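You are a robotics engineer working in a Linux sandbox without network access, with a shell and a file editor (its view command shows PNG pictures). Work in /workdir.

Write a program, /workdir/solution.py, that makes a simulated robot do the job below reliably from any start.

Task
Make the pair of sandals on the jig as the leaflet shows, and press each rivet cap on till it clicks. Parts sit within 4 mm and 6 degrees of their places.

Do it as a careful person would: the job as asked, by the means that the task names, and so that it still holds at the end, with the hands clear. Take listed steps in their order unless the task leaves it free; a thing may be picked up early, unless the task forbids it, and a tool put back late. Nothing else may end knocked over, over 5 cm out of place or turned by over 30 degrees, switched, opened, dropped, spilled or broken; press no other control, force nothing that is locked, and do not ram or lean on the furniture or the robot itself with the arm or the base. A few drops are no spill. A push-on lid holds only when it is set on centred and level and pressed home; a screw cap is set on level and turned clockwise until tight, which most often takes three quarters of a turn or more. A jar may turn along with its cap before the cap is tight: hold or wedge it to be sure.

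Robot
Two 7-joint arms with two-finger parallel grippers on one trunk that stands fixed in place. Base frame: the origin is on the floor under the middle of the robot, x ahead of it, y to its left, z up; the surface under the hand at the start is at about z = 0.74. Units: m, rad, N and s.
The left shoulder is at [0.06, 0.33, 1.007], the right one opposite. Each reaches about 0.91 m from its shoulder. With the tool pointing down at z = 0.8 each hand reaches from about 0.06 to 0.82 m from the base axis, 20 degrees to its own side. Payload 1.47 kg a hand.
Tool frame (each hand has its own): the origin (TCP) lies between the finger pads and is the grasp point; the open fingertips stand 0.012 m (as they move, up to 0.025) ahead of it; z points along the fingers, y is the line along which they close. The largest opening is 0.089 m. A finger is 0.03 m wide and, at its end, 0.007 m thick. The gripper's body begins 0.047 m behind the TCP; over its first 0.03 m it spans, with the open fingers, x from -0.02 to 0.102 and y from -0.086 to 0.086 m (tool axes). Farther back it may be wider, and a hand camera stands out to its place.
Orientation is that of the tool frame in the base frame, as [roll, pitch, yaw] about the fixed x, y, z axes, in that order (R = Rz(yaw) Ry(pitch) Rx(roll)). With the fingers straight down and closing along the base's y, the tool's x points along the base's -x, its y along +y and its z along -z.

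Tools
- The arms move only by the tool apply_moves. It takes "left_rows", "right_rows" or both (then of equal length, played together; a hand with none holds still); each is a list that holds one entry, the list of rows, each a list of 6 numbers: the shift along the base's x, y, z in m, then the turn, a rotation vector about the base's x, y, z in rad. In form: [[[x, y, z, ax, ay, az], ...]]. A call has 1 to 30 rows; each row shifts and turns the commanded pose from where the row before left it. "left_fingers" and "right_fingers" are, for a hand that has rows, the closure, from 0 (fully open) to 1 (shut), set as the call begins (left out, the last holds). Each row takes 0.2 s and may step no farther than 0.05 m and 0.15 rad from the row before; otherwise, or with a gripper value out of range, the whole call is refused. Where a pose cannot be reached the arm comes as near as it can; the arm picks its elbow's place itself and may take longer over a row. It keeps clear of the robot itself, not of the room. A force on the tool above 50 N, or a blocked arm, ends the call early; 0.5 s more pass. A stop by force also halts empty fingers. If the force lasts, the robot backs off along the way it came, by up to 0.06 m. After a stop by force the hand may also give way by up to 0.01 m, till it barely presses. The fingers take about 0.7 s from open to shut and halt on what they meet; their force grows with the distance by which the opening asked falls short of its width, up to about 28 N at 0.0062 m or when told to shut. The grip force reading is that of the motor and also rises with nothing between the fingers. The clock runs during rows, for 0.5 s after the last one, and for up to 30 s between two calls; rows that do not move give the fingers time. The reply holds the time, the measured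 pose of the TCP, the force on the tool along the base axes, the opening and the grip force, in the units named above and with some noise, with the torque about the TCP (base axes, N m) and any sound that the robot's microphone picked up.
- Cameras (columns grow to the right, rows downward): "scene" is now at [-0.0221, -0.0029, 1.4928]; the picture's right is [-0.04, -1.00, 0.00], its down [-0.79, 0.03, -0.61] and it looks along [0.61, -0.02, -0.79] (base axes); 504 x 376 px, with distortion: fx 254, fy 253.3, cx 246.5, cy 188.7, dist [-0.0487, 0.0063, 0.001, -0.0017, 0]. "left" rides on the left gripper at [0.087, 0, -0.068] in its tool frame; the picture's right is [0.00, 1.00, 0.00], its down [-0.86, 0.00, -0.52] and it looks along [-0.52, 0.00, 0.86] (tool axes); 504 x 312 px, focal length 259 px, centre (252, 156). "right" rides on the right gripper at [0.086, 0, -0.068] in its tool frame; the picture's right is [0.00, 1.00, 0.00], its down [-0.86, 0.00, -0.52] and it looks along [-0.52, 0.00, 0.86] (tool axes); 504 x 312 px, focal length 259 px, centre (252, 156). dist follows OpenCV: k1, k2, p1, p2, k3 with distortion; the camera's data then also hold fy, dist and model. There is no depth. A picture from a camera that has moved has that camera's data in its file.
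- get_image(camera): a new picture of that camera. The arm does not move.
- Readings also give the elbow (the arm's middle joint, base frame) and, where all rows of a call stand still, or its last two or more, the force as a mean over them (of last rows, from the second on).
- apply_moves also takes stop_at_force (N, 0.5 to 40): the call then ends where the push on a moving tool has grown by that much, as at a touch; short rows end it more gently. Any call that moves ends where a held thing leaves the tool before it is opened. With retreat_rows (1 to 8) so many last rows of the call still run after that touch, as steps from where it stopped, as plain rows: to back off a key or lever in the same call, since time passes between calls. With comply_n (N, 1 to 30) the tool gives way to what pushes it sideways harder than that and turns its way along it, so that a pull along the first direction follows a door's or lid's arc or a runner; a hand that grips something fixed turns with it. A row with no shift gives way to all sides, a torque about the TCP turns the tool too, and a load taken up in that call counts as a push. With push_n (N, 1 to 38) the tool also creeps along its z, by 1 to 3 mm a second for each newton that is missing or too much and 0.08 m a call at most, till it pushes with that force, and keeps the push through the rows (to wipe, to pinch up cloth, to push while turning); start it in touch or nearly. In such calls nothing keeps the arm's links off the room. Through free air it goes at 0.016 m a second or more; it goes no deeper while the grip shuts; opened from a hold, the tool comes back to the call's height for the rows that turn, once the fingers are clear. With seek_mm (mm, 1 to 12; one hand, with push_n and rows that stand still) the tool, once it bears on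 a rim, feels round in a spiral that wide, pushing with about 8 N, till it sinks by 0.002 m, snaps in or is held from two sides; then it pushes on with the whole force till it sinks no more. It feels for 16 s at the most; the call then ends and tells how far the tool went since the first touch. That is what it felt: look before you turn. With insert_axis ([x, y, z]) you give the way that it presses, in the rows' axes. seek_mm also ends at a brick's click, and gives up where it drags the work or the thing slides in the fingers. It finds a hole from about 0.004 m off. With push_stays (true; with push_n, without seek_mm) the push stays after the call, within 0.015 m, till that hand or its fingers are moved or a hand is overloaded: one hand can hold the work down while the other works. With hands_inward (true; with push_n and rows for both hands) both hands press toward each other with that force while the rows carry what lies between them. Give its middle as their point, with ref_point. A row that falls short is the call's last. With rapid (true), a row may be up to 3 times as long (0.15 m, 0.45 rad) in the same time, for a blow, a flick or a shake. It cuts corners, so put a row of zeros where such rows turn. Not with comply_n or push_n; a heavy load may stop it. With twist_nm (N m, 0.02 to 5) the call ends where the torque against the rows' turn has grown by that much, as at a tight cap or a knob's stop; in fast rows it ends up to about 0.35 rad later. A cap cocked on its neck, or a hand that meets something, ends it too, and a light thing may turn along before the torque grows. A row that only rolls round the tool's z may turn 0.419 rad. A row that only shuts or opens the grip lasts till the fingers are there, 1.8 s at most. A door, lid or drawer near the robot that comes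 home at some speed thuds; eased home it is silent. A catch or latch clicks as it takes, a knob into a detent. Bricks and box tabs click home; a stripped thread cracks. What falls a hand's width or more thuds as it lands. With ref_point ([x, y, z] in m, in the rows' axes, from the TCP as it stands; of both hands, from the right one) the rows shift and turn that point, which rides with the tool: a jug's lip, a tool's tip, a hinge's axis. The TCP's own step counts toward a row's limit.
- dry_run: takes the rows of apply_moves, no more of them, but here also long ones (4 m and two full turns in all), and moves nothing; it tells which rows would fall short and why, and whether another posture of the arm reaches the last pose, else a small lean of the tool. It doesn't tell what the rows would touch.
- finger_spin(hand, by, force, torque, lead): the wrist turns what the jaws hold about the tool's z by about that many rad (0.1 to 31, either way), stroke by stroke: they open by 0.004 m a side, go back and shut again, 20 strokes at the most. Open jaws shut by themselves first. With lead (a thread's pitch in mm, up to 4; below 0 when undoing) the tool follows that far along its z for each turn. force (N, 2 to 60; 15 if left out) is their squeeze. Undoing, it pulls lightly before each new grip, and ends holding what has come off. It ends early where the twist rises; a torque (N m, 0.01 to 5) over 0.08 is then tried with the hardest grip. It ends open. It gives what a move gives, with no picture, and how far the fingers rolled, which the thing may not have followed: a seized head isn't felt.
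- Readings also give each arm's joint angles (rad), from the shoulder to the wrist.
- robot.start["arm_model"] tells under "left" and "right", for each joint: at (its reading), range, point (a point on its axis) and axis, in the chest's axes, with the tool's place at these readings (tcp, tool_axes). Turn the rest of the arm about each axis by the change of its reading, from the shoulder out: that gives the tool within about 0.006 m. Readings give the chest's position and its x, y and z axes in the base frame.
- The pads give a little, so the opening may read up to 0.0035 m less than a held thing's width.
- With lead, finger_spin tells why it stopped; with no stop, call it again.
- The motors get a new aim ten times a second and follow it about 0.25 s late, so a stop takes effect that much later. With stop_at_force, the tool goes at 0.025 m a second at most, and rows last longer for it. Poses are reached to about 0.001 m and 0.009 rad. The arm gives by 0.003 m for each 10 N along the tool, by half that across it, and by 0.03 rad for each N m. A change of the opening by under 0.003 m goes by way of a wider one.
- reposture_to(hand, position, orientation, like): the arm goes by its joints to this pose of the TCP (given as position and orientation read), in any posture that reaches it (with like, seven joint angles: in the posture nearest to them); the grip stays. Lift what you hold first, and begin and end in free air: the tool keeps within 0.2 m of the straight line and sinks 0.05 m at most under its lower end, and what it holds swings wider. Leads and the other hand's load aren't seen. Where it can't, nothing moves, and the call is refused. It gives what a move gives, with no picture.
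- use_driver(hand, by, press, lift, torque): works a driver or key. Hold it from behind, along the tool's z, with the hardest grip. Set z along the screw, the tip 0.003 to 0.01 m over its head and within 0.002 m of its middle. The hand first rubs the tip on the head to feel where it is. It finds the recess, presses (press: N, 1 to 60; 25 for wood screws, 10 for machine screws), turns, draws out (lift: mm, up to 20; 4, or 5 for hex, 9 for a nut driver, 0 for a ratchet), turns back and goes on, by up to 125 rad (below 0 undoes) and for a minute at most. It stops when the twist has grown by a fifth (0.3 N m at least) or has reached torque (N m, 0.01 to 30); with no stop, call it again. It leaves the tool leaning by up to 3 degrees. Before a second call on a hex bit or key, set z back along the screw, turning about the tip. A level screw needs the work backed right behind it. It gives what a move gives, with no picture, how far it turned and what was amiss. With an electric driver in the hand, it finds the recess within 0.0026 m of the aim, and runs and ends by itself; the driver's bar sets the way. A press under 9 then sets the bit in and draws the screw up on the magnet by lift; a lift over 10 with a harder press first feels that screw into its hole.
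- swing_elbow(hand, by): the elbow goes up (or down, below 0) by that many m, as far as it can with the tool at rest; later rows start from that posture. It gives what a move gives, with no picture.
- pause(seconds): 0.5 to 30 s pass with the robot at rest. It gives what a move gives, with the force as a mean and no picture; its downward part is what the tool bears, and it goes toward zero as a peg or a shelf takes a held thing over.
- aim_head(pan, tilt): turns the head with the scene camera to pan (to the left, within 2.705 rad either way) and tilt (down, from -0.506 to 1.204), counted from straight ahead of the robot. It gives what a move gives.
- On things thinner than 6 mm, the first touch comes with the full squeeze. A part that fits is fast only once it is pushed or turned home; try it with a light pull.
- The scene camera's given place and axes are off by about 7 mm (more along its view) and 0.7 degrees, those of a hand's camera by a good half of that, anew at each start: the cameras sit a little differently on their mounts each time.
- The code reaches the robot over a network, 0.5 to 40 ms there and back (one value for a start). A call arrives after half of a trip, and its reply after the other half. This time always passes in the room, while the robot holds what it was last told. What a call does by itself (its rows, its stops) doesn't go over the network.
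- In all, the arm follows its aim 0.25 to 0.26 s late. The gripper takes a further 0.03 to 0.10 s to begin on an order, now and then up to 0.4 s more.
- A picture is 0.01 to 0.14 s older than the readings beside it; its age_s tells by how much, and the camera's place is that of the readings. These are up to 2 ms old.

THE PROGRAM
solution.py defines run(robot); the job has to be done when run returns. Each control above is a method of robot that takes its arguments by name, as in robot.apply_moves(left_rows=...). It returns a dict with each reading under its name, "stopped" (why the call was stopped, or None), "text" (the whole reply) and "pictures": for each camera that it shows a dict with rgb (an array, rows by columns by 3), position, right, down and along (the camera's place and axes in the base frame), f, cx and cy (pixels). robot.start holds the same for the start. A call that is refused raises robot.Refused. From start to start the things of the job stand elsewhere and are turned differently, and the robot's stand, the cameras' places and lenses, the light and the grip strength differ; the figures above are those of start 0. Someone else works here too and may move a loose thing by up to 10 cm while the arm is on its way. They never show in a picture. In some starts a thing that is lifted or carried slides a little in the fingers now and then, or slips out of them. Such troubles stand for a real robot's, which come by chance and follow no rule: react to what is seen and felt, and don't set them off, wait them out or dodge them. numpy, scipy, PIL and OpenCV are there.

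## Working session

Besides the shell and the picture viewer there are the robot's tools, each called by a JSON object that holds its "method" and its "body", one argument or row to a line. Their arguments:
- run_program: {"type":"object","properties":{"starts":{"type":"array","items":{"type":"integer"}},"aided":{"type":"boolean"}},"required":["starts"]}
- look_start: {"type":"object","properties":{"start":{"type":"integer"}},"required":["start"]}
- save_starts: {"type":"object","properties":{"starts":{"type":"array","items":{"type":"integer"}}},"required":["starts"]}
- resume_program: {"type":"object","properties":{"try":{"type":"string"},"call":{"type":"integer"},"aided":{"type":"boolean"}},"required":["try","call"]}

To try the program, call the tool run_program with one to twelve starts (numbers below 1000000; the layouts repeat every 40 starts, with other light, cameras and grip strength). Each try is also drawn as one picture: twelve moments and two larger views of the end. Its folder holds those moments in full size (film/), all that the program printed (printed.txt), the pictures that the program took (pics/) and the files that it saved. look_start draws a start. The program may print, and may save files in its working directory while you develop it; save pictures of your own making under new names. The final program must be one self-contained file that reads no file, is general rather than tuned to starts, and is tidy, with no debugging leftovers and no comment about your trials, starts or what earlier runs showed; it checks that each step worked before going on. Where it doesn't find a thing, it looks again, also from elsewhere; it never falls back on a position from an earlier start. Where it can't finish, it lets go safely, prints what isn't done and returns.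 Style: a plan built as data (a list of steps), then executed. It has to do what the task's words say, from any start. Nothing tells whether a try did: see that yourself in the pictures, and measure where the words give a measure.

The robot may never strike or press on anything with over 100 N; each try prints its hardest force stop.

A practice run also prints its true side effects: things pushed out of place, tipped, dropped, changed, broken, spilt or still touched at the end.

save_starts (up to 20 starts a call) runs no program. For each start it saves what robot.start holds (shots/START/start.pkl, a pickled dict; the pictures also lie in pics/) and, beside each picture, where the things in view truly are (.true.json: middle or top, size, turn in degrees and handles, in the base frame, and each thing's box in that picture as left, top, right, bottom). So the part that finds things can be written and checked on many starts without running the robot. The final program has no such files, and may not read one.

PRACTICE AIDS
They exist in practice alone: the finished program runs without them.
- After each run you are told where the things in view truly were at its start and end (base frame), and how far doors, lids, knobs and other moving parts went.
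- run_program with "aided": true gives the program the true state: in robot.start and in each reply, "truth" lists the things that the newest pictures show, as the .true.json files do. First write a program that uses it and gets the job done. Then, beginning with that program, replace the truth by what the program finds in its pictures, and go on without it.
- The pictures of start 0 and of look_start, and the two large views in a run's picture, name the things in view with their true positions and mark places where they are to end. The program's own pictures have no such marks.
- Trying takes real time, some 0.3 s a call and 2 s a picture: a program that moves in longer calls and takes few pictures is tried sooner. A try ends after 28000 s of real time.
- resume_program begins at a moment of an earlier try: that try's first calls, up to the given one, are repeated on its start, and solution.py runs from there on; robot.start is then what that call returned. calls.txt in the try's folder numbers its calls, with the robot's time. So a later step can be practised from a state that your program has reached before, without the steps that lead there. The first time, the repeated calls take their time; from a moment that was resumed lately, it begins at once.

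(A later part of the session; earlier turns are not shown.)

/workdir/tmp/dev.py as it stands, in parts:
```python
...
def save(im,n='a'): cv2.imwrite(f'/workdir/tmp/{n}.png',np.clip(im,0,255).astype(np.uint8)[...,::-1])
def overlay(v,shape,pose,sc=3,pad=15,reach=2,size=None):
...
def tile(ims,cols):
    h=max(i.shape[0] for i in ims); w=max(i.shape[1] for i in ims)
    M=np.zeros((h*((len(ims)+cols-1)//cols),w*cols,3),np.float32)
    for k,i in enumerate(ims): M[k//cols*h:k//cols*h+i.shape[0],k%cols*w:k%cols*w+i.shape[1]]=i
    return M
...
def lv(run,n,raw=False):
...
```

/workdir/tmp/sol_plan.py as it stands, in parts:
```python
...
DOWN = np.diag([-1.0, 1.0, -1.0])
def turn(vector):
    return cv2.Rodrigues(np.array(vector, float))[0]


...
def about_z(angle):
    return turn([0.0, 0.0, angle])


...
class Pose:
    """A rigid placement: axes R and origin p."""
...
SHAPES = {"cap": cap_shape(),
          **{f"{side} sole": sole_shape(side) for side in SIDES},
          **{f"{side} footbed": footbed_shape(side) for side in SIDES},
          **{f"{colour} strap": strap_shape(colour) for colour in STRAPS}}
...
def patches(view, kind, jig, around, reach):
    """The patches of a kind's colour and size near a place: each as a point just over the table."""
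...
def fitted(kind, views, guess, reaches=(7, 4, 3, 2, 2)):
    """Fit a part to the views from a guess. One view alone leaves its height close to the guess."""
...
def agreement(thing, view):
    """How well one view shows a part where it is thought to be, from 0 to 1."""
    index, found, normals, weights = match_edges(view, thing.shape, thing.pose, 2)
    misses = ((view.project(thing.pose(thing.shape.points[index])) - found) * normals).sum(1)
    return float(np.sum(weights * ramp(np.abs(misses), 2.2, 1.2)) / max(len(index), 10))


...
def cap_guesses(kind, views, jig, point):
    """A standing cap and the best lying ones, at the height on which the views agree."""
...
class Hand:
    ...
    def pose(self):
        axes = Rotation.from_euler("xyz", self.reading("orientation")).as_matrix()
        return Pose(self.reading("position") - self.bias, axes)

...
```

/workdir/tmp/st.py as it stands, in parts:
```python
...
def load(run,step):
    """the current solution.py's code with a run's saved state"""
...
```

{"method": "run_program", "body": {
  "starts": [72,78,79,73,75,62,50,43]
}}

```text
start 72: the program ran to its end; ended at 881 s after 568 calls; force stops 0; side effects: none; picture: runs/030_start72/film.png
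truly, at the start (base frame, m): left-foot sandal sole middle [0.55, 0.16, 0.764], turned -90.0 degrees; left-foot cork footbed middle [0.55, 0.292, 0.754], turned -90.0 degrees; red toe strap middle [0.311, 0.333, 0.753], turned -86.0 degrees; brown instep strap middle [0.38, 0.117, 0.772], turned -15.0 degrees; right-foot sandal sole middle [0.55, -0.25, 0.764], turned -90.0 degrees; right-foot cork footbed middle [0.562, -0.439, 0.754], turned 176.0 degrees; red toe strap middle [0.333, -0.303, 0.76], turned -69.0 degrees; brown instep strap middle [0.371, -0.471, 0.764], turned 177.0 degrees; rivet cap middle [0.348, -0.016, 0.754], turned 65.0 degrees; rivet cap middle [0.362, 0.173, 0.754], turned -173.0 degrees; rivet cap middle [0.326, 0.06, 0.745], turned 110.0 degrees; rivet cap middle [0.313, -0.179, 0.746], turned 89.0 degrees; rivet cap middle [0.39, -0.014, 0.754], turned -103.0 degrees; rivet cap middle [0.366, 0.218, 0.754], turned -24.0 degrees; rivet cap middle [0.308, 0.117, 0.745], turned -19.0 degrees; rivet cap middle [0.427, -0.393, 0.754], turned -103.0 degrees
truly, at the end (base frame, m): left-foot sandal sole middle [0.541, 0.016, 0.78], turned -90.0 degrees; left-foot cork footbed middle [0.542, 0.016, 0.782], turned -90.0 degrees; red toe strap middle [0.584, 0.016, 0.801], turned 90.0 degrees; brown instep strap middle [0.51, 0.016, 0.81], turned -90.0 degrees; right-foot sandal sole middle [0.54, -0.107, 0.78], turned -90.0 degrees; right-foot cork footbed middle [0.539, -0.107, 0.782], turned -90.0 degrees; red toe strap middle [0.583, -0.107, 0.801], turned 90.0 degrees; brown instep strap middle [0.509, -0.107, 0.81], turned 90.0 degrees; rivet cap middle [0.584, -0.027, 0.795], turned 46.0 degrees
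Both sandals are made.

start 78: the program ran to its end; ended at 803 s after 535 calls; force stops 0; side effects: none; picture: runs/030_start78/film.png
truly, at the start (base frame, m): left-foot sandal sole middle [0.55, 0.21, 0.764], turned -90.0 degrees; left-foot cork footbed middle [0.588, 0.365, 0.754], turned 80.0 degrees; red toe strap middle [0.408, 0.391, 0.763], turned 149.0 degrees; brown instep strap middle [0.39, 0.21, 0.772], turned -90.0 degrees; right-foot sandal sole middle [0.55, -0.2, 0.764], turned -90.0 degrees; right-foot cork footbed middle [0.55, -0.332, 0.754], turned -90.0 degrees; red toe strap middle [0.382, -0.308, 0.763], turned -147.0 degrees; brown instep strap middle [0.436, -0.435, 0.764], turned -159.0 degrees; rivet cap middle [0.345, -0.215, 0.754], turned 7.0 degrees; rivet cap middle [0.325, 0.247, 0.745], turned 132.0 degrees; rivet cap middle [0.4, -0.005, 0.754], turned 165.0 degrees; rivet cap middle [0.428, 0.257, 0.754], turned 103.0 degrees; rivet cap middle [0.318, 0.194, 0.745], turned 147.0 degrees; rivet cap middle [0.401, 0.13, 0.754], turned 22.0 degrees; rivet cap middle [0.356, 0.177, 0.754], turned 65.0 degrees; rivet cap middle [0.421, -0.183, 0.754], turned -180.0 degrees
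truly, at the end (base frame, m): left-foot sandal sole middle [0.541, 0.067, 0.78], turned -90.0 degrees; left-foot cork footbed middle [0.541, 0.066, 0.782], turned -91.0 degrees; red toe strap middle [0.583, 0.066, 0.801], turned 89.0 degrees; brown instep strap middle [0.509, 0.066, 0.81], turned -91.0 degrees; right-foot sandal sole middle [0.539, -0.056, 0.78], turned -90.0 degrees; right-foot cork footbed middle [0.54, -0.056, 0.782], turned -90.0 degrees; red toe strap middle [0.582, -0.057, 0.801], turned 90.0 degrees; brown instep strap middle [0.509, -0.056, 0.81], turned -90.0 degrees; rivet cap middle [0.583, -0.014, 0.795], turned -14.0 degrees; rivet cap middle [0.509, -0.018, 0.795], turned 98.0 degrees; rivet cap middle [0.51, 0.105, 0.795], turned 32.0 degrees; rivet cap middle [0.508, -0.094, 0.795], turned 89.0 degrees; rivet cap middle [0.509, 0.029, 0.795], turned -24.0 degrees; rivet cap middle [0.582, -0.1, 0.795], turned -167.0 degrees
red strap on the right sandal: the red strap slipped out of the fingers
cap 2 of the right sandal: the cap slipped out of the fingers
Both sandals are made.

start 79: the program ran to its end; ended at 808 s after 518 calls; force stops 0; side effects: none; picture: runs/030_start79/film.png
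truly, at the start (base frame, m): left-foot sandal sole middle [0.55, 0.26, 0.764], turned -90.0 degrees; left-foot cork footbed middle [0.574, 0.418, 0.754], turned 112.0 degrees; red toe strap middle [0.35, 0.211, 0.76], turned 35.0 degrees; brown instep strap middle [0.315, 0.48, 0.764], turned -95.0 degrees; right-foot sandal sole middle [0.55, -0.15, 0.764], turned -90.0 degrees; right-foot cork footbed middle [0.55, -0.282, 0.754], turned -90.0 degrees; red toe strap middle [0.477, -0.384, 0.754], turned 0.0 degrees; brown instep strap middle [0.39, -0.15, 0.772], turned -90.0 degrees; rivet cap middle [0.353, 0.321, 0.754], turned -168.0 degrees; rivet cap middle [0.351, -0.092, 0.754], turned -12.0 degrees; rivet cap middle [0.366, -0.232, 0.754], turned -77.0 degrees; rivet cap middle [0.372, 0.135, 0.754], turned -14.0 degrees; rivet cap middle [0.339, -0.357, 0.746], turned 0.0 degrees; sandal jig middle [0.54, 0.055, 0.759], turned -90.0 degrees; sandal making board middle [0.505, 0.055, 0.744], turned -90.0 degrees
truly, at the end (base frame, m): left-foot sandal sole middle [0.539, 0.117, 0.78], turned -90.0 degrees; left-foot cork footbed middle [0.54, 0.116, 0.782], turned -90.0 degrees; red toe strap middle [0.582, 0.117, 0.801], turned 91.0 degrees; brown instep strap middle [0.509, 0.116, 0.81], turned -89.0 degrees; right-foot sandal sole middle [0.54, -0.006, 0.78], turned -90.0 degrees; right-foot cork footbed middle [0.54, -0.006, 0.782], turned -90.0 degrees; red toe strap middle [0.583, -0.007, 0.801], turned -90.0 degrees; brown instep strap middle [0.509, -0.006, 0.81], turned -89.0 degrees; rivet cap middle [0.583, 0.075, 0.795], turned 107.0 degrees; rivet cap middle [0.582, 0.161, 0.795], turned 86.0 degrees; rivet cap middle [0.509, 0.079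, 0.795], turned -173.0 degrees; rivet cap middle [0.583, 0.037, 0.795], turned 107.0 degrees; rivet cap middle [0.508, 0.155, 0.795], turned -19.0 degrees; rivet cap middle [0.509, 0.032, 0.795], turned -23.0 degrees; rivet cap middle [0.59, 0.059, 0.775], turned 83.0 degrees
cap 1 of the right sandal: the cap did not click
cap 4 of the right sandal: no hand can take the cap where it lies
cap 4 of the right sandal: no hand can take the cap where it lies
cap 4 of the right sandal: no hand can take the cap where it lies
cap 4 of the right sandal: no hand can take the cap where it lies
cap 4 of the right sandal: no hand can take the cap where it lies
cap 4 of the right sandal: no hand can take the cap where it lies
cap 4 of the right sandal: no hand can take the cap where it lies
cap 4 of the right sandal: no hand can take the cap where it lies
Not done: cap 4 of the right sandal

start 73: the program ran to its end; ended at 904 s after 582 calls; force stops 0; side effects: none; picture: runs/030_start73/film.png
truly, at the start (base frame, m): left-foot sandal sole middle [0.45, 0.16, 0.764], turned -90.0 degrees; left-foot cork footbed middle [0.49, 0.318, 0.754], turned -78.0 degrees; red toe strap middle [0.266, 0.3, 0.763], turned 153.0 degrees; brown instep strap middle [0.312, 0.407, 0.764], turned -159.0 degrees; right-foot sandal sole middle [0.45, -0.25, 0.764], turned -90.0 degrees; right-foot cork footbed middle [0.476, -0.471, 0.751], turned -92.0 degrees; red toe strap middle [0.229, -0.151, 0.76], turned 73.0 degrees; brown instep strap middle [0.283, -0.271, 0.772], turned -162.0 degrees; sandal jig middle [0.44, -0.045, 0.759], turned -90.0 degrees; sandal making board middle [0.405, -0.045, 0.744], turned -90.0 degrees; sandal leaflet middle [0.742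, -0.069, 0.873], turned -92.0 degrees; yellow duster middle [0.733, 0.309, 0.756]; red flannel middle [0.669, 0.506, 0.758]
truly, at the end (base frame, m): left-foot sandal sole middle [0.441, 0.017, 0.78], turned -90.0 degrees; left-foot cork footbed middle [0.44, 0.017, 0.782], turned -90.0 degrees; red toe strap middle [0.483, 0.018, 0.801], turned 90.0 degrees; brown instep strap middle [0.41, 0.018, 0.81], turned 90.0 degrees; right-foot sandal sole middle [0.441, -0.106, 0.78], turned -91.0 degrees; right-foot cork footbed middle [0.441, -0.106, 0.782], turned -90.0 degrees; red toe strap middle [0.483, -0.106, 0.801], turned 89.0 degrees; brown instep strap middle [0.41, -0.106, 0.81], turned -91.0 degrees; rivet cap middle [0.409, -0.144, 0.795], turned 156.0 degrees; rivet cap middle [0.483, -0.15, 0.795], turned 27.0 degrees; blue sock middle [0.656, -0.469, 0.743]
right footbed on the right sandal: the fingers did not close on the right footbed as they should
Both sandals are made.

start 75: the program ran to its end; ended at 524 s after 282 calls; force stops 0; side effects: none; picture: runs/030_start75/film.png
truly, at the start (base frame, m): left-foot sandal sole middle [0.45, 0.21, 0.764], turned -90.0 degrees; left-foot cork footbed middle [0.446, 0.367, 0.754], turned -111.0 degrees; red toe strap middle [0.29, 0.342, 0.763], turned -90.0 degrees; brown instep strap middle [0.206, 0.349, 0.75], turned 101.0 degrees; right-foot sandal sole middle [0.45, -0.2, 0.764], turned -90.0 degrees; right-foot cork footbed middle [0.45, -0.332, 0.754], turned -90.0 degrees; red toe strap middle [0.231, -0.223, 0.76], turned 70.0 degrees; brown instep strap middle [0.29, -0.2, 0.772], turned -90.0 degrees; sandal jig middle [0.44, 0.005, 0.759], turned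 -90.0 degrees; sandal making board middle [0.405, 0.005, 0.744], turned -90.0 degrees; sandal leaflet middle [0.743, 0.014, 0.873], turned -91.0 degrees; blue sock middle [0.656, -0.419, 0.743]; yellow duster middle [0.733, 0.359, 0.756]
truly, at the end (base frame, m): left-foot sandal sole middle [0.44, 0.067, 0.78], turned -90.0 degrees; left-foot cork footbed middle [0.44, 0.067, 0.782], turned -91.0 degrees; red toe strap middle [0.483, 0.066, 0.801], turned 89.0 degrees; brown instep strap middle [0.206, 0.349, 0.75], turned 101.0 degrees; right-foot sandal sole middle [0.441, -0.057, 0.78], turned -90.0 degrees; right-foot cork footbed middle [0.441, -0.057, 0.782], turned -89.0 degrees; red toe strap middle [0.483, -0.056, 0.801], turned -90.0 degrees; brown instep strap middle [0.408, 0.067, 0.81], turned -91.0 degrees; rivet cap middle [0.216, 0.223, 0.745], turned 75.0 degrees; rivet cap middle [0.225, 0.193, 0.745], turned 56.0 degrees
brown strap on the left sandal: no hand can take the brown strap where it lies
brown strap on the right sandal: no hand can take the brown strap where it lies
brown strap on the right sandal: no hand can take the brown strap where it lies
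brown strap on the right sandal: no hand can take the brown strap where it lies
brown strap on the right sandal: no hand can take the brown strap where it lies
brown strap on the right sandal: no hand can take the brown strap where it lies
brown strap on the right sandal: no hand can take the brown strap where it lies
brown strap on the right sandal: no hand can take the brown strap where it lies
brown strap on the right sandal: no hand can take the brown strap where it lies
Not done: brown strap on the right sandal

start 62: the program ran to its end; ended at 766 s after 541 calls; force stops 0; side effects: none; picture: runs/030_start62/film.png
truly, at the start (base frame, m): left-foot sandal sole middle [0.664, 0.211, 0.764], turned -89.0 degrees; left-foot cork footbed middle [0.621, 0.362, 0.753], turned 101.0 degrees; red toe strap middle [0.395, 0.348, 0.754], turned -130.0 degrees; brown instep strap middle [0.503, 0.173, 0.772], turned 82.0 degrees; right-foot sandal sole middle [0.6, -0.25, 0.764], turned -90.0 degrees; right-foot cork footbed middle [0.6, -0.382, 0.754], turned -90.0 degrees; red toe strap middle [0.404, -0.427, 0.76], turned 53.0 degrees; brown instep strap middle [0.428, -0.265, 0.772], turned -36.0 degrees; rivet cap middle [0.363, -0.003, 0.746], turned -92.0 degrees; rivet cap middle [0.381, 0.09, 0.745], turned -174.0 degrees; rivet cap middle [0.371, 0.22, 0.745], turned -3.0 degrees; rivet cap middle [0.437, -0.122, 0.754], turned -179.0 degrees; rivet cap middle [0.432, 0.256, 0.754], turned -16.0 degrees; rivet cap middle [0.36, -0.222, 0.745], turned 9.0 degrees; rivet cap middle [0.599, 0.127, 0.754], turned -179.0 degrees; rivet cap middle [0.363, -0.04, 0.745], turned 27.0 degrees
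truly, at the end (base frame, m): left-foot sandal sole middle [0.591, 0.018, 0.78], turned -90.0 degrees; left-foot cork footbed middle [0.591, 0.017, 0.782], turned -90.0 degrees; red toe strap middle [0.635, 0.018, 0.801], turned -90.0 degrees; brown instep strap middle [0.56, 0.018, 0.81], turned 90.0 degrees; right-foot sandal sole middle [0.591, -0.108, 0.78], turned -90.0 degrees; right-foot cork footbed middle [0.591, -0.107, 0.782], turned -89.0 degrees; red toe strap middle [0.634, -0.108, 0.801], turned 91.0 degrees; brown instep strap middle [0.56, -0.108, 0.81], turned -89.0 degrees; rivet cap middle [0.56, -0.146, 0.795], turned 110.0 degrees; rivet cap middle [0.634, 0.061, 0.795], turned -16.0 degrees; rivet cap middle [0.56, 0.056, 0.795], turned -67.0 degrees; rivet cap middle [0.56, -0.07, 0.795], turned 27.0 degrees
left sole on the left sandal: the left sole does not go onto its seat
Both sandals are made.

start 50: the program ran to its end; ended at 854 s after 541 calls; force stops 0; side effects: none; picture: runs/030_start50/film.png
truly, at the start (base frame, m): left-foot sandal sole middle [0.55, 0.21, 0.764], turned -90.0 degrees; left-foot cork footbed middle [0.561, 0.383, 0.754], turned -173.0 degrees; red toe strap middle [0.368, 0.442, 0.754], turned -146.0 degrees; brown instep strap middle [0.346, 0.303, 0.769], turned 143.0 degrees; right-foot sandal sole middle [0.55, -0.2, 0.764], turned -90.0 degrees; right-foot cork footbed middle [0.578, -0.406, 0.752], turned -88.0 degrees; red toe strap middle [0.362, -0.406, 0.76], turned -94.0 degrees; brown instep strap middle [0.352, -0.221, 0.769], turned -22.0 degrees; rivet cap middle [0.375, -0.143, 0.754], turned 16.0 degrees; rivet cap middle [0.345, -0.277, 0.754], turned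 64.0 degrees; rivet cap middle [0.34, -0.061, 0.754], turned 140.0 degrees; rivet cap middle [0.428, 0.163, 0.754], turned 135.0 degrees; rivet cap middle [0.526, -0.281, 0.754], turned -145.0 degrees; sandal jig middle [0.54, 0.005, 0.759], turned -90.0 degrees; sandal making board middle [0.505, 0.005, 0.744], turned -90.0 degrees
truly, at the end (base frame, m): left-foot sandal sole middle [0.541, 0.067, 0.78], turned -91.0 degrees; left-foot cork footbed middle [0.541, 0.066, 0.782], turned -91.0 degrees; red toe strap middle [0.584, 0.066, 0.801], turned 89.0 degrees; brown instep strap middle [0.509, 0.067, 0.81], turned 90.0 degrees; right-foot sandal sole middle [0.541, -0.057, 0.78], turned -90.0 degrees; right-foot cork footbed middle [0.54, -0.056, 0.782], turned -90.0 degrees; red toe strap middle [0.584, -0.057, 0.801], turned -90.0 degrees; brown instep strap middle [0.509, -0.056, 0.81], turned -90.0 degrees; rivet cap middle [0.584, -0.1, 0.795], turned 42.0 degrees; rivet cap middle [0.51, -0.095, 0.795], turned 47.0 degrees
Both sandals are made.

start 43: the program ran to its end; ended at 766 s after 507 calls; force stops 0; side effects: none; picture: runs/030_start43/film.png
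truly, at the start (base frame, m): left-foot sandal sole middle [0.5, 0.16, 0.764], turned -90.0 degrees; left-foot cork footbed middle [0.5, 0.292, 0.754], turned -90.0 degrees; red toe strap middle [0.302, 0.35, 0.76], turned -79.0 degrees; brown instep strap middle [0.54, 0.393, 0.764], turned 13.0 degrees; right-foot sandal sole middle [0.5, -0.25, 0.764], turned -90.0 degrees; right-foot cork footbed middle [0.512, -0.452, 0.753], turned -63.0 degrees; red toe strap middle [0.319, -0.395, 0.763], turned -5.0 degrees; brown instep strap middle [0.324, -0.238, 0.772], turned 16.0 degrees; rivet cap middle [0.326, 0.027, 0.754], turned 119.0 degrees; rivet cap middle [0.358, -0.327, 0.754], turned 72.0 degrees; sandal jig middle [0.49, -0.045, 0.759], turned -90.0 degrees; sandal making board middle [0.455, -0.045, 0.744], turned -90.0 degrees
truly, at the end (base frame, m): left-foot sandal sole middle [0.491, 0.016, 0.78], turned -90.0 degrees; left-foot cork footbed middle [0.492, 0.015, 0.782], turned -90.0 degrees; red toe strap middle [0.534, 0.017, 0.801], turned 90.0 degrees; brown instep strap middle [0.461, 0.016, 0.81], turned 90.0 degrees; right-foot sandal sole middle [0.49, -0.107, 0.78], turned -90.0 degrees; right-foot cork footbed middle [0.49, -0.107, 0.782], turned -90.0 degrees; red toe strap middle [0.533, -0.108, 0.801], turned 90.0 degrees; brown instep strap middle [0.459, -0.107, 0.81], turned -90.0 degrees; rivet cap middle [0.46, -0.022, 0.795], turned -63.0 degrees; rivet cap middle [0.534, -0.027, 0.795], turned 130.0 degrees; rivet cap middle [0.459, -0.069, 0.795], turned 143.0 degrees; rivet cap middle [0.533, -0.064, 0.795], turned 50.0 degrees
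right footbed on the right sandal: the fingers did not close on the right footbed as they should
right footbed on the right sandal: the fingers did not close on the right footbed as they should
Both sandals are made.
```

```bash
cd /workdir && ./S 030 | cut -c1-200 | uniq; ./L 030_start79 | sed -n '/cap 1 of the right/,/cap 2 of the right/p' | cut -c1-260
```

```text
--- 030_start43 END [] 765.7 cpu 135
  right footbed on the right sandal (7, call 132) | move right right footbed aside [ 0.505 -0.256  0.776]
  right footbed on the right sandal (7, call 132) | TROUBLE the fingers did not close on the right footbed as they should
  right footbed on the right sandal (7, call 132) | move right right footbed aside [ 0.483 -0.254  0.776]
  right footbed on the right sandal (7, call 132) | TROUBLE the fingers did not close on the right footbed as they should
  right footbed on the right sandal (7, call 132) | move right right footbed aside [ 0.442 -0.3    0.776]
  cap 3 of the right sandal (18, call 455) |    sought [-0.4 -1.  -0.7 -7.   3.3 -7. ] ['snap']
  inserts 16, refusals 5
--- 030_start50 END [] 853.8 cpu 179
  right footbed on the right sandal (7, call 141) | move right right footbed aside [ 0.58  -0.241  0.771]
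  cap 4 of the right sandal (19, call 472) | move left cap aside [0.43  0.196 0.776]
  cap 4 of the right sandal (19, call 472) | move left cap aside [0.443 0.212 0.772]
  inserts 19, refusals 0
--- 030_start62 END [] 766.3 cpu 111
  left sole on the left sandal (4, call 62) | TROUBLE the left sole does not go onto its seat
  cap 4 of the left sandal (15, call 395) |    sought [0.7 0.6 0.  3.8 0.  9.9] ['snap']
  cap 4 of the right sandal (19, call 490) | move right cap aside [ 0.493 -0.252  0.772]
  inserts 25, refusals 2
--- 030_start72 END [] 880.9 cpu 180
  red strap on the left sandal (8, call 172) | move right red strap aside [0.491 0.199 0.775]
  brown strap on the right sandal (11, call 283) | move right brown strap aside [ 0.499 -0.326  0.776]
  cap 1 of the right sandal (16, call 423) |    sought [ 0.1 -0.7 -1.  -7.8 -4.6  0.1] ['snap']
  cap 2 of the right sandal (17, call 446) | move right cap aside [ 0.424 -0.244  0.779]
  cap 2 of the right sandal (17, call 446) | move right cap aside [ 0.443 -0.254  0.772]
  inserts 20, refusals 3
--- 030_start73 END [] 903.8 cpu 199
  right footbed on the right sandal (7, call 134) | move right right footbed aside [ 0.454 -0.255  0.776]
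  right footbed on the right sandal (7, call 134) | TROUBLE the fingers did not close on the right footbed as they should
  right footbed on the right sandal (7, call 134) | move right right footbed aside [ 0.451 -0.273  0.776]
  cap 1 of the left sandal (12, call 322) | move right cap aside [0.316 0.155 0.772]
  cap 4 of the left sandal (15, call 416) |    sought [ 0.7  0.7 -0.3 -2.1 -5.  -3.3] ['snap']
  cap 1 of the right sandal (16, call 442) | move right cap aside [ 0.482 -0.364  0.78 ]
  cap 2 of the right sandal (17, call 490) | move right cap aside [ 0.401 -0.323  0.78 ]
  inserts 22, refusals 0
--- 030_start75 END ['brown strap on the right sandal'] 523.7 cpu 175
  brown strap on the left sandal (10, call 220) | TROUBLE no hand can take the brown strap where it lies
  brown strap on the right sandal (11, call 247) | TROUBLE no hand can take the brown strap where it lies
  inserts 7, refusals 0
--- 030_start78 END [] 803.3 cpu 123
  red strap on the right sandal (9, call 189) | TROUBLE the red strap slipped out of the fingers
  brown strap on the right sandal (11, call 257) | move right brown strap aside [ 0.497 -0.309  0.777]
  cap 2 of the right sandal (17, call 421) | TROUBLE the cap slipped out of the fingers
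  cap 2 of the right sandal (17, call 421) |    sought [-1.6 -1.4  1.6  6.5 -6.2 -6.5] ['snap']
  cap 3 of the right sandal (18, call 485) |    sought [-0.6 -0.5  1.  -6.2  3.  -2.8] ['snap']
  inserts 16, refusals 0
--- 030_start79 END ['cap 4 of the right sandal'] 807.9 cpu 158
  red strap on the right sandal (9, call 185) | move right red strap aside [ 0.5   -0.254  0.776]
  cap 1 of the left sandal (12, call 278) |    sought [ 1.  -0.6  0.5 -8.9  0.2 -4.2] ['snap']
  cap 4 of the left sandal (15, call 356) |    sought [-0.5  0.2 -0.7  2.4 -3.2  0.7] ['snap']
  cap 1 of the right sandal (16, call 381) |    tips [ 1.3 -0.3 -4.6 -5.  -5.2 -2. ] []
  cap 1 of the right sandal (16, call 381) |    tips [ 0.3  0.6 -4.5  1.  -0.  -6. ] []
  cap 1 of the right sandal (16, call 381) | TROUBLE the cap did not click
  cap 4 of the right sandal (19, call 483) | TROUBLE no hand can take the cap where it lies
  inserts 16, refusals 5
== cap 1 of the right sandal (step 16, call 381, cpu 98)
      bore [ 0.01 -0.01  1.  ] [array([], dtype=float64), array([-0.22])]
   seen cap 0.81 [ 0.3385 -0.3561  0.7437] tilt 0  None
      bore [ 0.01 -0.01  1.  ] [array([], dtype=float64), array([-0.2 , -0.35])]
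   seen cap 0.81 [ 0.3385 -0.3559  0.7437] tilt 0 confirmed [0.83, 1.0]
move right cap seat [0.583 0.047 0.818]
   held cap 0.38 [-0.3 -0.  -1.5  0.   0.8  0. ] [-12.6  -0.   22. ]
   held cap 0.0 [0. 0. 0. 0. 0. 0.] [-12.2   0.   23.5]
   jig [ 0.2  0.2 -0.   0.  -0.  -0.4] 0.99
   held cap 0.45 [-0.1  0.  -0.5 -0.   0.3 -0. ] [-12.3   0.   23. ]
   jig [-0.   0.1 -0.   0.  -0.  -0.3] 1.0
   inserted [-0.9  0. ] [ 0.1  0.4  1.3 -0.   2.   3.6]
   pressed [ 1.   3.9 -3.1  5.  -3.2  3.5] []
   tips [ 1.3 -0.3 -4.6 -5.  -5.2 -2. ] []
   tips [ 0.3  0.6 -4.5  1.  -0.  -6. ] []
TROUBLE the cap did not click
   state 50 (at 50, call 412, cpu 102)
      bore [-0.   -0.01  1.  ] [array([], dtype=float64), array([-0.29])]
   seen cap 0.94 [ 0.3659 -0.2312  0.7527] tilt 0  None
      bore [-0.   -0.01  1.  ] [array([], dtype=float64), array([-0.29, -0.24])]
   seen cap 0.89 [ 0.3659 -0.231   0.7527] tilt 0 confirmed [1.0, 0.96]
move left cap seat [0.583 0.045 0.818]
   held cap 1.0 [-0.6  0.  -0.4 -0.   6.5  0. ] [-8.2  0.  23.4]
   held cap 0.76 [-0.1  0.1 -0.1 -0.   1.5  0. ] [-8.3  0.1 23.3]
   jig [-0.   0.2 -0.   0.  -0.  -0.6] 1.0
   held cap 1.0 [ 0.4  0.  -0.4 -0.  -6.6  0. ] [-7.8  0.  23. ]
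   jig [-0.1  0.  -0.   0.  -0.  -0.9] 0.99
   inserted [-0.9  0. ] [ 1.3 -1.   1.5 -2.  -0.8  0.1]
   pressed [ 1.1 -0.8 -0.9 -7.  -0.8 -0.9] ['snap']
== cap 2 of the right sandal (step 17, call 437, cpu 116)
```

```bash
cd /workdir && sed -n '/== cap 1 of the right/,/state 50/p' runs/030_start79/log.txt | grep -E "pic|held|seen"; cat src/find.py; cat tmp/dev.py
```

```text
   [pic v086 right]
   seen cap 0.81 [ 0.3385 -0.3561  0.7437] tilt 0  None
   [pic v087 right]
   seen cap 0.81 [ 0.3385 -0.3559  0.7437] tilt 0 confirmed [0.83, 1.0]
   [pic v088 right]
   held cap 0.38 [-0.3 -0.  -1.5  0.   0.8  0. ] [-12.6  -0.   22. ]
   [pic v089 right]
   held cap 0.0 [0. 0. 0. 0. 0. 0.] [-12.2   0.   23.5]
   [pic v090 right]
   held cap 0.45 [-0.1  0.  -0.5 -0.   0.3 -0. ] [-12.3   0.   23. ]
from parts import *
from scipy import fft

# ---------------------------------------------------------------- finding things


class TopView:
    """Pictures laid out on a level plane, for finding flat outlines."""

    def __init__(self, views, corner, size, height, cell=0.003):
        self.corner, self.cell, self.height = np.array(corner[:2]), cell, height
        x, y = np.meshgrid(*(low + np.arange(0, length, cell) for low, length in zip(self.corner, size)))
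        grid = np.stack([x, y, np.full_like(x, height)], -1)
        self.layers = []
        for view in views:
            pixels = view.project(grid)
            self.layers.append((view.sample(cv2.GaussianBlur(view.rgb, (0, 0), 0.6), pixels), view.shows(pixels)))

    def usual_colour(self):
        return np.median(np.concatenate([rgb[shown] for rgb, shown in self.layers]), 0)

    def slopes(self, tint):
        """The direction in which a tint grows, as a complex number of length 1 where it does so clearly."""
        total, count = 0.0, 0.0
        for rgb, shown in self.layers:
            level = cv2.GaussianBlur(np.float32(TINTS[tint](rgb)), (0, 0), 1.0)
            down, right = np.gradient(level)
            shown = cv2.erode(np.uint8(shown), np.ones((5, 5)))
            total = total + shown * (right + 1j * down) / np.maximum(np.hypot(right, down), 0.04)
            count = count + shown
        return np.complex64(total / np.maximum(count, 1))

    def search(self, shape, tint, yaws, count=3):
        """The best places of a shape's upper outline, as poses."""
        rows = (shape.tints == tint) & (shape.first[:, 2] > 0.9)
        points, inward = shape.points[rows], -shape.second[rows]
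        slopes = self.slopes(tint)
        size = [fft.next_fast_len(length + int(0.11 / self.cell)) for length in slopes.shape]
        spectrum, found = fft.fft2(slopes, size), []
        for yaw in yaws:
            R = about_z(yaw)
            column, row = np.round((points @ R.T)[:, :2] / self.cell).astype(int).T
            stencil = np.zeros(size, np.complex64)
            np.add.at(stencil, (row, column), (inward @ R.T)[:, :2] @ [1, 1j])
            scores = fft.ifft2(spectrum * fft.fft2(stencil).conj()).real[:len(slopes), :slopes.shape[1]]
            place = np.unravel_index(scores.argmax(), scores.shape)
            origin = np.r_[self.corner + self.cell * np.array(place[::-1]), self.height - points[0, 2]]
            found.append((scores[place] / len(points), Pose(origin, R)))
        best = []
        for score, pose in sorted(found, key=lambda item: -item[0]):
            if score > 0.25 and len(best) < count and all(
                    np.linalg.norm(pose.p - other.p) > 0.02 or abs(wrap(pose.yaw - other.yaw)) > 0.4 for other in best):
                best.append(pose)
        return best


def find_jig(view, height):
    """The jig in a picture of the head camera, or None."""
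    view.balance(WOOD / TopView([view], (0.35, -0.4), (0.35, 0.8), height).usual_colour())
    top = TopView([view], (0.15, -0.5), (0.8, 1.0), height)
    fits = [fit_pose([view], JIG, guess, np.r_[0.01, 0.01, 0.001, 0.002, 0.002, 0.05], (3, 2))
            for guess in top.search(JIG, "blue", np.radians(np.arange(-30, 31, 3)))]
    return max((fit for fit in fits if fit[1] > 0.45), key=lambda fit: fit[1], default=(None,))[0]


def white_balance(views, jig):
    """The gains that give the board round the jig the colour of wood."""
    x, y = np.meshgrid(np.arange(-0.19, 0.12, 0.005), np.arange(-0.2, 0.2, 0.005))
    points = jig(np.stack([x, y, np.full_like(x, -JIG_HEIGHT)], -1)[(x < -0.15) | (np.abs(y) > 0.16)])
    colours = np.concatenate([view.sample(view.raw, pixels)[view.shows(pixels)]
                              for view in views for pixels in [view.project(points)]])
    gains = WOOD / np.median(colours / (colours[:, 1:2] + 1), 0)
    return gains / gains[1]


def calibrate(views, jig, height_doubt):
    """How a hand's camera sits on its mount and where the jig is, from several views of the jig."""
    shape, values = JIG, np.zeros(14)
    spread = np.r_[[0.005] * 3, [0.01] * 3, 0.004, 0.02, 0.02, height_doubt, 0.0005, 0.0005, 0.05, 0.0005]

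    def misses(values):
        pose = jig.nudged(values[7:13])
        return np.concatenate([
            ((view.correct(values[:7]).project(pose(shape.points[index] + values[13] * shape.second[index])) - found)
             * normals).sum(1) for view, (index, found, normals, _) in zip(views, matches)])

    guesses = [fit_pose([view], shape, jig, np.r_[[0.02] * 3, 0.01, 0.01, 0.05], (24, 14, 8, 4))[0] for view in views]
    for reach in (6, 4, 2, 2):
        matches = [match_edges(view, shape, guess, min(reach, 3)) for view, guess in zip(views, guesses)]
        weights = np.concatenate([match[3] for match in matches])
        values = solve(misses, weights, values, lambda values: values / spread, 8.0 if reach > 4 else 0.4 * reach, 4)
        guesses = [jig.nudged(values[7:13])] * len(views)
        share = np.sum(weights * ramp(np.abs(misses(values)), 1.6, 0.8)) / max(len(weights), 200)
    return values[:7], guesses[0], share


class Thing:
    """A part as it was seen; score tells how well the pictures bear that out, from 0 to 1."""

    def __init__(self, kind, pose, score=1.0):
        self.kind, self.pose, self.score = kind, pose, score
        self.shape, self.sort = SHAPES[kind], kind.split()[-1]

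    @property
    def middle(self):
        return self.pose(self.shape.middle)

    @property
    def cloud(self):
        return self.pose(np.r_[self.shape.corners, self.shape.points[::2]])

    def covers(self, view, point):
        outline = cv2.convexHull(np.float32(view.project(self.pose(self.shape.corners))))
        return cv2.pointPolygonTest(outline, tuple(view.project(point)), False) > 0

    def same_as(self, other):
        reach = {"cap": 0.011, "strap": 0.04}.get(self.sort, 0.06)
        alike = self.kind == other.kind or (self.sort == other.sort and self.sort != "strap")
        return alike and np.linalg.norm(self.middle - other.middle) < reach


def distinct(things):
    kept = []
    for thing in sorted(things, key=lambda thing: -thing.score):
        if not any(thing.same_as(other) for other in kept):
            kept.append(thing)
    return kept


def colour_map(view, kind):
    return view.likeness[kind] * view.clear


def patches(view, kind, jig, around, reach):
    """The patches of a kind's colour and size near a place: each as a point just over the table."""
    lift, least, most = (CAP_HEIGHT / 2, 5e-5, 3.5e-4) if kind == "cap" else (0.015, 1.5e-4, 6e-3)
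    _, labels, stats, middles = cv2.connectedComponentsWithStats(
        cv2.morphologyEx(np.uint8(colour_map(view, kind) > 0.45), cv2.MORPH_OPEN, disc(3)))
    cut = set(np.r_[labels[0], labels[:, 0], labels[:, -1]]) | {0}
    for label in set(np.flatnonzero(stats[:, cv2.CC_STAT_AREA] > 15)) - cut:
        point = view.on_level(middles[label], jig.p[2] - JIG_HEIGHT + lift)
        point = view.on_level(middles[label], floor_under(jig, point) + lift)
        area = stats[label, cv2.CC_STAT_AREA] * (view.eye.inv()(point)[2] / view.focal[0]) ** 2
        if on_table(jig, point) and least < area < most and np.abs(point - around)[:2].max() < reach:
            yield point


def overlap(view, kind, pose):
    """The pixels of a part's silhouette that have its colour, and those that should or should not have it."""
    inside = SHAPES[kind].silhouette(view, pose)
    if not inside.any():
        return np.zeros(2)
    left, top, width, height = cv2.boundingRect(inside)
    box = np.s_[max(top - 5, 0):top + height + 5, max(left - 5, 0):left + width + 5]
    inside, likeness = inside[box], colour_map(view, kind)[box]
    around = cv2.dilate(inside, np.ones((9, 9))) - inside
    return np.array([(likeness * inside).sum(), (inside * view.clear[box]).sum() + (likeness * around).sum()])


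def fitted(kind, views, guess, reaches=(7, 4, 3, 2, 2)):
    """Fit a part to the views from a guess. One view alone leaves its height close to the guess."""
    shape, sort = SHAPES[kind], kind.split()[-1]
    depth = 0.004 if len(views) > 1 else 0.0003 if sort == "cap" else 0.002
    tilt = {"cap": 0.02, "strap": 0.15}.get(sort, 0.05)
    pose, score = fit_pose(views, shape, guess, np.r_[0.005, 0.005, depth, tilt, tilt, 0.2], reaches)
    if sort in ("cap", "strap"):
        agreed, total = sum(overlap(view, kind, pose) for view in views)
        score = np.sqrt(score * agreed / (total + 10))
    if sort == "strap":
        score *= 1 - 0.3 * ramp(min(pose.tilt - 0.4, abs(pose.tilt - np.pi / 2)), 0.12, 0.4)
    shown = np.any([view.shows(view.project(pose(shape.points))) for view in views], 0).mean()
    return Thing(kind, pose, float(score * ramp(shown, 0.2, 0.75)))


def agreement(thing, view):
    """How well one view shows a part where it is thought to be, from 0 to 1."""
    index, found, normals, weights = match_edges(view, thing.shape, thing.pose, 2)
    misses = ((view.project(thing.pose(thing.shape.points[index])) - found) * normals).sum(1)
    return float(np.sum(weights * ramp(np.abs(misses), 2.2, 1.2)) / max(len(index), 10))


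def flat_guesses(kind, views, jig, around, reach):
    """For each place where the outline fits, the heights at which the part may lie there."""
    top = TopView(views, around - reach - 0.1, [2 * reach + 0.2] * 2, jig.p[2] - JIG_HEIGHT + 0.01, 0.0035)
    for pose in top.search(SHAPES[kind], "black" if "sole" in kind else "cream", np.radians(np.arange(0, 360, 4))):
        sight = pose.p - views[-1].eye.p
        rise = round(float(floor_under(jig, pose.p) - jig.p[2] + JIG_HEIGHT), 4)
        rises = [rise] + [rise + SOLE_HEIGHT] * (rise > 0 and "footbed" in kind) + [0.0] * (rise < 0)
        if on_table(jig, pose.p):
            yield [pose.shifted(sight * rise / sight[2]) for rise in rises]


def strap_guesses(kind, views, jig, point):
    """The ways of standing, leaning or lying whose outlines best cover the leather round a point."""
    view, shape = views[-1], SHAPES[kind]
    evidence = np.float32(2 * colour_map(view, kind) - view.clear)
    slack, guesses = int(0.035 * view.focal[0] / np.linalg.norm(point - view.eye.p)), []
    padded = np.pad(evidence, slack)
    for lean, count in ((0.0, 18), (0.4, 36), (np.pi / 2, 36)):
        trials = []
        for yaw in np.radians(10) * np.arange(count):
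            R = about_z(yaw) @ turn([0, lean, 0])
            pose = Pose(point - R @ shape.middle, R)
            pose = pose.raised(floor_under(jig, point) - pose(shape.corners)[:, 2].min())
            inside = shape.silhouette(view, pose)
            left, top, width, height = cv2.boundingRect(inside)
            if width:
                cover = cv2.matchTemplate(padded[top:top + height + 2 * slack, left:left + width + 2 * slack],
                                          np.float32(inside[top:top + height, left:left + width]), cv2.TM_CCORR)
                _, score, _, shift = cv2.minMaxLoc(cover)
                middle = pose(shape.middle)
                moved = view.on_level(view.project(middle) + shift - slack, middle[2])
                trials.append((score, pose.shifted(moved - middle)))
        guesses += [pose for _, pose in sorted(trials, key=lambda trial: -trial[0])[:2]]
    return guesses


def cap_guesses(kind, views, jig, point):
    """A standing cap and the best lying ones, at the height on which the views agree."""
    pixel = views[-1].project(point)
    line = np.array([views[-1].on_level(pixel, z) for z in jig.p[2] + np.arange(-0.028, 0.04, 0.001)])
    agreed = sum(view.sample(cv2.blur(colour_map(view, kind), (19, 19)), view.project(line)) for view in views[:-1])
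    point = line[(agreed - 3 * np.abs(line[:, 2] - point[2])).argmax()]
    lying = [Pose(point, about_z(yaw) @ turn([0, np.pi / 2, 0])) for yaw in np.radians(np.arange(0, 180, 20))]
    lying.sort(key=lambda pose: -np.divide(*sum(overlap(each, kind, pose) + [0, 1] for each in views)))
    return [Pose(point)] + lying[:2]


def best_fit(kind, views, guesses):
    """The best fit from any of the guesses. A middling one may be caught on wrong edges, so it is shaken."""
    best = max((fitted(kind, views, pose) for pose in guesses), key=lambda thing: thing.score)
    if kind != "cap" and 0.4 < best.score < (0.75 if best.sort == "strap" else 0.85):
        sight = unit(best.middle - views[-1].eye.p)
        shakes = np.r_[np.c_[np.zeros((2, 3)), 0.12 * np.eye(3)[:2]], [np.r_[0.007 * sight, 0, 0, 0]]]
        shaken = [fitted(kind, views, best.pose.nudged(shake), (4, 3, 2, 2)) for shake in np.r_[shakes, -shakes]]
        best = max([best] + shaken, key=lambda thing: thing.score)
    return best


def find(kind, views, jig, around, reach, known=()):
    """The parts of a kind near a place, the surest first. The last view leads, the others bear it out."""
    sort, things = kind.split()[-1], []
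    if sort in ("sole", "footbed"):
        things = [best_fit(kind, views, group) for group in flat_guesses(kind, views, jig, around, reach)]
        return distinct(thing for thing in things if thing.score > 0.55)
    for point in patches(views[-1], kind, jig, around, reach):
        if not any(thing.covers(views[-1], point) for thing in [*known, *things] if thing.score > 0.55):
            others = [view for view in views[:-1] if view.shows(view.project([point]))[0]]
            others.sort(key=lambda view: -np.linalg.norm(view.eye.p - point))
            some = others[-2:] + views[-1:]
            guesses = (cap_guesses if sort == "cap" else strap_guesses)(kind, some, jig, point)
            things += [best_fit(kind, some, guesses)] if guesses else []
    return distinct(thing for thing in things if thing.score > (0.3 if sort == "cap" else 0.42))
import sys,pickle,glob,time; sys.path[:0]=['/workdir/src','/workdir/tmp']
from see import *
np.set_printoptions(precision=4,suppress=True,linewidth=170)
RUN='/workdir/runs/008_start0/'
def loadv(n,cal=None,run=RUN):
    pic,rd,tr=pickle.load(open(run+n+'.pkl','rb'))
    v=View(pic)
    h=min(('left','right'),key=lambda h:np.linalg.norm(np.array(rd[h+'_position'])-pic['position']))
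    v.tool=Pose(rd[h+'_position'],Rotation.from_euler('xyz',rd[h+'_orientation']).as_matrix()); v.h=h; v.rd=rd
    if cal: v.correct(cal[h][0]).balance(cal[h][1])
    v.hide_fingers(v.tool,rd[h+'_width'])
    return v
def rect(v,F,x0,x1,y0,y1,res=0.0002):
    X,Y=np.meshgrid(np.arange(x0,x1,res),np.arange(y1,y0,-res))
    uv=v.project(F(np.stack([X,Y,X*0],-1))).astype(np.float32)
    return cv2.remap(v.rgb,uv[...,0],uv[...,1],cv2.INTER_CUBIC)
def save(im,n='a'): cv2.imwrite(f'/workdir/tmp/{n}.png',np.clip(im,0,255).astype(np.uint8)[...,::-1])
def overlay(v,shape,pose,sc=3,pad=15,reach=2,size=None):
    i,px,n=visible_edges(v,shape,pose); _,fd,_,w=match_edges(v,shape,pose,reach)
    a=v.project(pose(shape.points)); lo=np.maximum(a.min(0)-pad,0).astype(int); hi=np.minimum(a.max(0)+pad,v.rgb.shape[1::-1]).astype(int)
    if (hi<=lo+2).any(): return np.zeros((size or 10,size or 10,3),np.uint8)
    if size: sc=size/(hi-lo).max()
    c=v.rgb*(0.7+0.3*v.clear[...,None])+(1-v.clear[...,None])*[0,0,40]
    im=cv2.resize(np.clip(c[lo[1]:hi[1],lo[0]:hi[0]],0,255).astype(np.uint8),None,fx=sc,fy=sc,interpolation=cv2.INTER_CUBIC)
    for p,f,ww in zip(px,fd,w): cv2.circle(im,tuple(np.round(((p-lo+0.5)*sc-0.5)*16).astype(int)),22,(0,255,0) if ww>0.5 and np.linalg.norm(p-f)<1.2 else (255,0,255),-1,cv2.LINE_AA,4)
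    return im
def tile(ims,cols):
    h=max(i.shape[0] for i in ims); w=max(i.shape[1] for i in ims)
    M=np.zeros((h*((len(ims)+cols-1)//cols),w*cols,3),np.float32)
    for k,i in enumerate(ims): M[k//cols*h:k//cols*h+i.shape[0],k%cols*w:k%cols*w+i.shape[1]]=i
    return M
def contour(mask,x0,y1,res,pt):
    cs=cv2.findContours(mask.astype(np.uint8),cv2.RETR_LIST,cv2.CHAIN_APPROX_NONE)[0]
    cs=[np.c_[x0+c[:,0,0]*res,y1-c[:,0,1]*res] for c in cs if len(c)>300]
    cs=[c for c in cs if cv2.pointPolygonTest(np.float32(c),pt,False)>0]
    c=min(cs,key=len)
    return c if cv2.contourArea(np.float32(c),True)>0 else c[::-1]
def lv(run,n,raw=False):
    pic,rd,tr,cal,jig=pickle.load(open(f'/workdir/runs/{run}/v{n:03d}.pkl','rb'))
    v=View(pic); v.rd=rd; v.truth=tr
    v.jig=Pose(*jig) if jig else None
    if cal is None: return v
    h=min(('left','right'),key=lambda h:np.linalg.norm(np.array(rd[h+'_position'])-pic['position']))
    v.tool=Pose(rd[h+'_position'],Rotation.from_euler('xyz',rd[h+'_orientation']).as_matrix()); v.h=h; v.opening=rd[h+'_width']
    if not raw: v.correct(cal[0]).balance(cal[1])
    return v.hide_fingers(v.tool,rd[h+'_width'])
```

```bash
cd /workdir && cat > tmp/a.py <<'EOF'
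from dev import *
from grip import *
run='030_start79'
V=[lv(run,n) for n in (86,87,88,89,90)]
jig=V[0].jig
p=np.array([0.3385,-0.3559,0.7437])
ims=[]
for v in V[:2]:
    ims.append(overlay(v,SHAPES['cap'],Pose(p),size=300,pad=14))
for v in V[2:]:
    ims.append(overlay(v,SHAPES['cap'],v.tool@Pose([-0.0126,0,0.022],DOWN),size=300,pad=20))
save(tile(ims,3))
for some in ([V[0]],[V[1]],V[:2]):
    for pt in patches(some[-1],'cap',jig,p,0.04):
        for g in cap_guesses('cap',some,jig,pt):
            t=fitted('cap',some,g); print(len(some),round(t.score,2),t.pose.p,t.pose.R[:,2],[round(agreement(t,v),2) for v in some])
    for yaw in np.radians(np.arange(0,180,20)):
        t=fitted('cap',some,Pose([0.339,-0.357,0.7464],about_z(yaw)@turn([0,np.pi/2,0]))); print('   ',round(t.score,2),t.pose.p,t.pose.R[:,2],[round(agreement(t,v),2) for v in some])
EOF
python3 tmp/a.py; python3 - <<'EOF'
import json
for c in ('scene','left','right'):
    for t in json.load(open(f'/workdir/shots/39/pics/000_{c}.true.json'))['things']:
        if 'cap' in t['name']: print(c,t)
EOF
```

```text
1 0.81 [ 0.3385 -0.3561  0.7438] [ 0.007 -0.007  1.   ] [0.9]
1 0.78 [ 0.3388 -0.3554  0.7438] [ 0.0219  0.9997 -0.0131] [0.8]
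1 0.75 [ 0.339  -0.3553  0.7438] [ 0.0619  0.9981 -0.0045] [0.86]
    0.49 [ 0.3376 -0.3572  0.7464] [ 0.995  -0.0997  0.0041] [0.42]
    0.56 [ 0.3387 -0.356   0.7464] [ 0.9007  0.4344 -0.0022] [0.51]
    0.57 [ 0.3379 -0.3568  0.7464] [ 0.7763  0.6303 -0.0023] [0.6]
    0.67 [ 0.339  -0.3566  0.7464] [ 0.3511  0.9363 -0.0041] [0.7]
    0.77 [ 0.3386 -0.3557  0.7464] [ 0.0256  0.9996 -0.011 ] [0.83]
    0.78 [ 0.3386 -0.3558  0.7464] [-0.0083  0.9999 -0.0131] [0.85]
    0.57 [ 0.3392 -0.3576  0.7464] [-0.4052  0.9142 -0.0017] [0.58]
    0.55 [ 0.3391 -0.3567  0.7464] [-0.808   0.5891 -0.0041] [0.54]
    0.54 [ 0.3389 -0.3563  0.7464] [-0.8473  0.5311  0.0006] [0.53]
1 0.82 [ 0.3403 -0.3551  0.7438] [ 0.0015 -0.0014  1.    ] [0.98]
1 0.81 [ 0.3403 -0.3552  0.7438] [ 0.9274  0.3742 -0.0011] [0.96]
1 0.81 [ 0.3403 -0.3553  0.7438] [ 0.9132  0.4075 -0.0007] [0.96]
    0.81 [ 0.3385 -0.356   0.7464] [0.9653 0.2612 0.0008] [0.98]
    0.83 [ 0.3384 -0.356   0.7463] [ 0.9335  0.3585 -0.0006] [0.99]
    0.82 [ 0.3384 -0.3561  0.7463] [0.9031 0.4295 0.0001] [1.0]
    0.63 [ 0.338  -0.3562  0.7464] [ 0.5558  0.8313 -0.0002] [0.7]
    0.79 [ 0.3389 -0.3557  0.7464] [ 0.0581  0.9982 -0.0167] [0.9]
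    0.79 [ 0.3389 -0.3557  0.7464] [ 0.0257  0.9995 -0.0158] [0.89]
    0.69 [ 0.338  -0.3562  0.7464] [-0.7147  0.6994  0.0093] [0.76]
    0.69 [ 0.338  -0.3562  0.7464] [-0.7552  0.6554  0.0062] [0.73]
    0.69 [ 0.3384 -0.3554  0.7464] [-0.9985  0.0552  0.0017] [0.78]
2 0.81 [ 0.3385 -0.3559  0.7462] [ 0.007  -0.0062  1.    ] [0.83, 1.0]
2 0.79 [ 0.3386 -0.3558  0.7469] [ 0.0253  0.9994 -0.0242] [0.83, 0.91]
2 0.64 [ 0.339  -0.3562  0.7457] [ 0.3739  0.9274 -0.0071] [0.78, 0.68]
    0.67 [ 0.3395 -0.3555  0.7449] [ 0.9572  0.2892 -0.0053] [0.5, 0.99]
    0.7 [ 0.3389 -0.3558  0.7455] [ 0.9164  0.4003 -0.0044] [0.58, 0.99]
    0.7 [ 0.3388 -0.3559  0.7456] [ 0.9026  0.4305 -0.0028] [0.54, 0.98]
    0.64 [ 0.339  -0.3562  0.7454] [ 0.4078  0.913  -0.0053] [0.74, 0.68]
    0.79 [ 0.3386 -0.3558  0.7469] [ 0.026   0.9994 -0.0244] [0.83, 0.92]
    0.78 [ 0.3386 -0.3558  0.747 ] [ 0.015   0.9996 -0.0249] [0.83, 0.91]
    0.51 [ 0.3389 -0.357   0.7485] [-0.5682  0.8229  0.    ] [0.52, 0.52]
    0.61 [ 0.3382 -0.3561  0.746 ] [-0.7668  0.6419  0.0047] [0.52, 0.77]
    0.61 [ 0.3389 -0.3561  0.7453] [-0.8331  0.5531  0.006 ] [0.54, 0.78]
scene {'name': 'rivet cap', 'centre': [0.353, 0.321, 0.754], 'size': [0.013, 0.013, 0.009], 'yaw': -168.0, 'tilt': 0, 'foot_top_z': [0.749, 0.758]}
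scene {'name': 'rivet cap', 'centre': [0.332, 0.117, 0.745], 'size': [0.013, 0.013, 0.009], 'yaw': 93.0, 'tilt': 0, 'foot_top_z': [0.74, 0.749]}
scene {'name': 'rivet cap', 'centre': [0.351, -0.092, 0.754], 'size': [0.013, 0.013, 0.009], 'yaw': -12.0, 'tilt': 0, 'foot_top_z': [0.749, 0.758]}
scene {'name': 'rivet cap', 'centre': [0.366, -0.232, 0.754], 'size': [0.013, 0.013, 0.009], 'yaw': -77.0, 'tilt': 0, 'foot_top_z': [0.749, 0.758]}
scene {'name': 'rivet cap', 'centre': [0.372, 0.135, 0.754], 'size': [0.013, 0.013, 0.009], 'yaw': -14.0, 'tilt': 0, 'foot_top_z': [0.749, 0.758]}
left {'name': 'rivet cap', 'centre': [0.353, 0.321, 0.754], 'size': [0.013, 0.013, 0.009], 'yaw': -168.0, 'tilt': 0, 'foot_top_z': [0.749, 0.758], 'box': [334, 16, 345, 27]}
left {'name': 'rivet cap', 'centre': [0.332, 0.117, 0.745], 'size': [0.013, 0.013, 0.009], 'yaw': 93.0, 'tilt': 0, 'foot_top_z': [0.74, 0.749], 'box': [175, 0, 187, 8]}
left {'name': 'rivet cap', 'centre': [0.351, -0.092, 0.754], 'size': [0.013, 0.013, 0.009], 'yaw': -12.0, 'tilt': 0, 'foot_top_z': [0.749, 0.758], 'box': [11, 12, 26, 24]}
left {'name': 'rivet cap', 'centre': [0.366, -0.232, 0.754], 'size': [0.013, 0.013, 0.009], 'yaw': -77.0, 'tilt': 0, 'foot_top_z': [0.749, 0.758]}
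left {'name': 'rivet cap', 'centre': [0.372, 0.135, 0.754], 'size': [0.013, 0.013, 0.009], 'yaw': -14.0, 'tilt': 0, 'foot_top_z': [0.749, 0.758], 'box': [192, 31, 203, 42]}
right {'name': 'rivet cap', 'centre': [0.353, 0.321, 0.754], 'size': [0.013, 0.013, 0.009], 'yaw': -168.0, 'tilt': 0, 'foot_top_z': [0.749, 0.758]}
right {'name': 'rivet cap', 'centre': [0.332, 0.117, 0.745], 'size': [0.013, 0.013, 0.009], 'yaw': 93.0, 'tilt': 0, 'foot_top_z': [0.74, 0.749]}
right {'name': 'rivet cap', 'centre': [0.351, -0.092, 0.754], 'size': [0.013, 0.013, 0.009], 'yaw': -12.0, 'tilt': 0, 'foot_top_z': [0.749, 0.758], 'box': [287, 0, 299, 9]}
right {'name': 'rivet cap', 'centre': [0.366, -0.232, 0.754], 'size': [0.013, 0.013, 0.009], 'yaw': -77.0, 'tilt': 0, 'foot_top_z': [0.749, 0.758], 'box': [170, 11, 182, 24]}
right {'name': 'rivet cap', 'centre': [0.372, 0.135, 0.754], 'size': [0.013, 0.013, 0.009], 'yaw': -14.0, 'tilt': 0, 'foot_top_z': [0.749, 0.758], 'box': [470, 17, 486, 29]}
```

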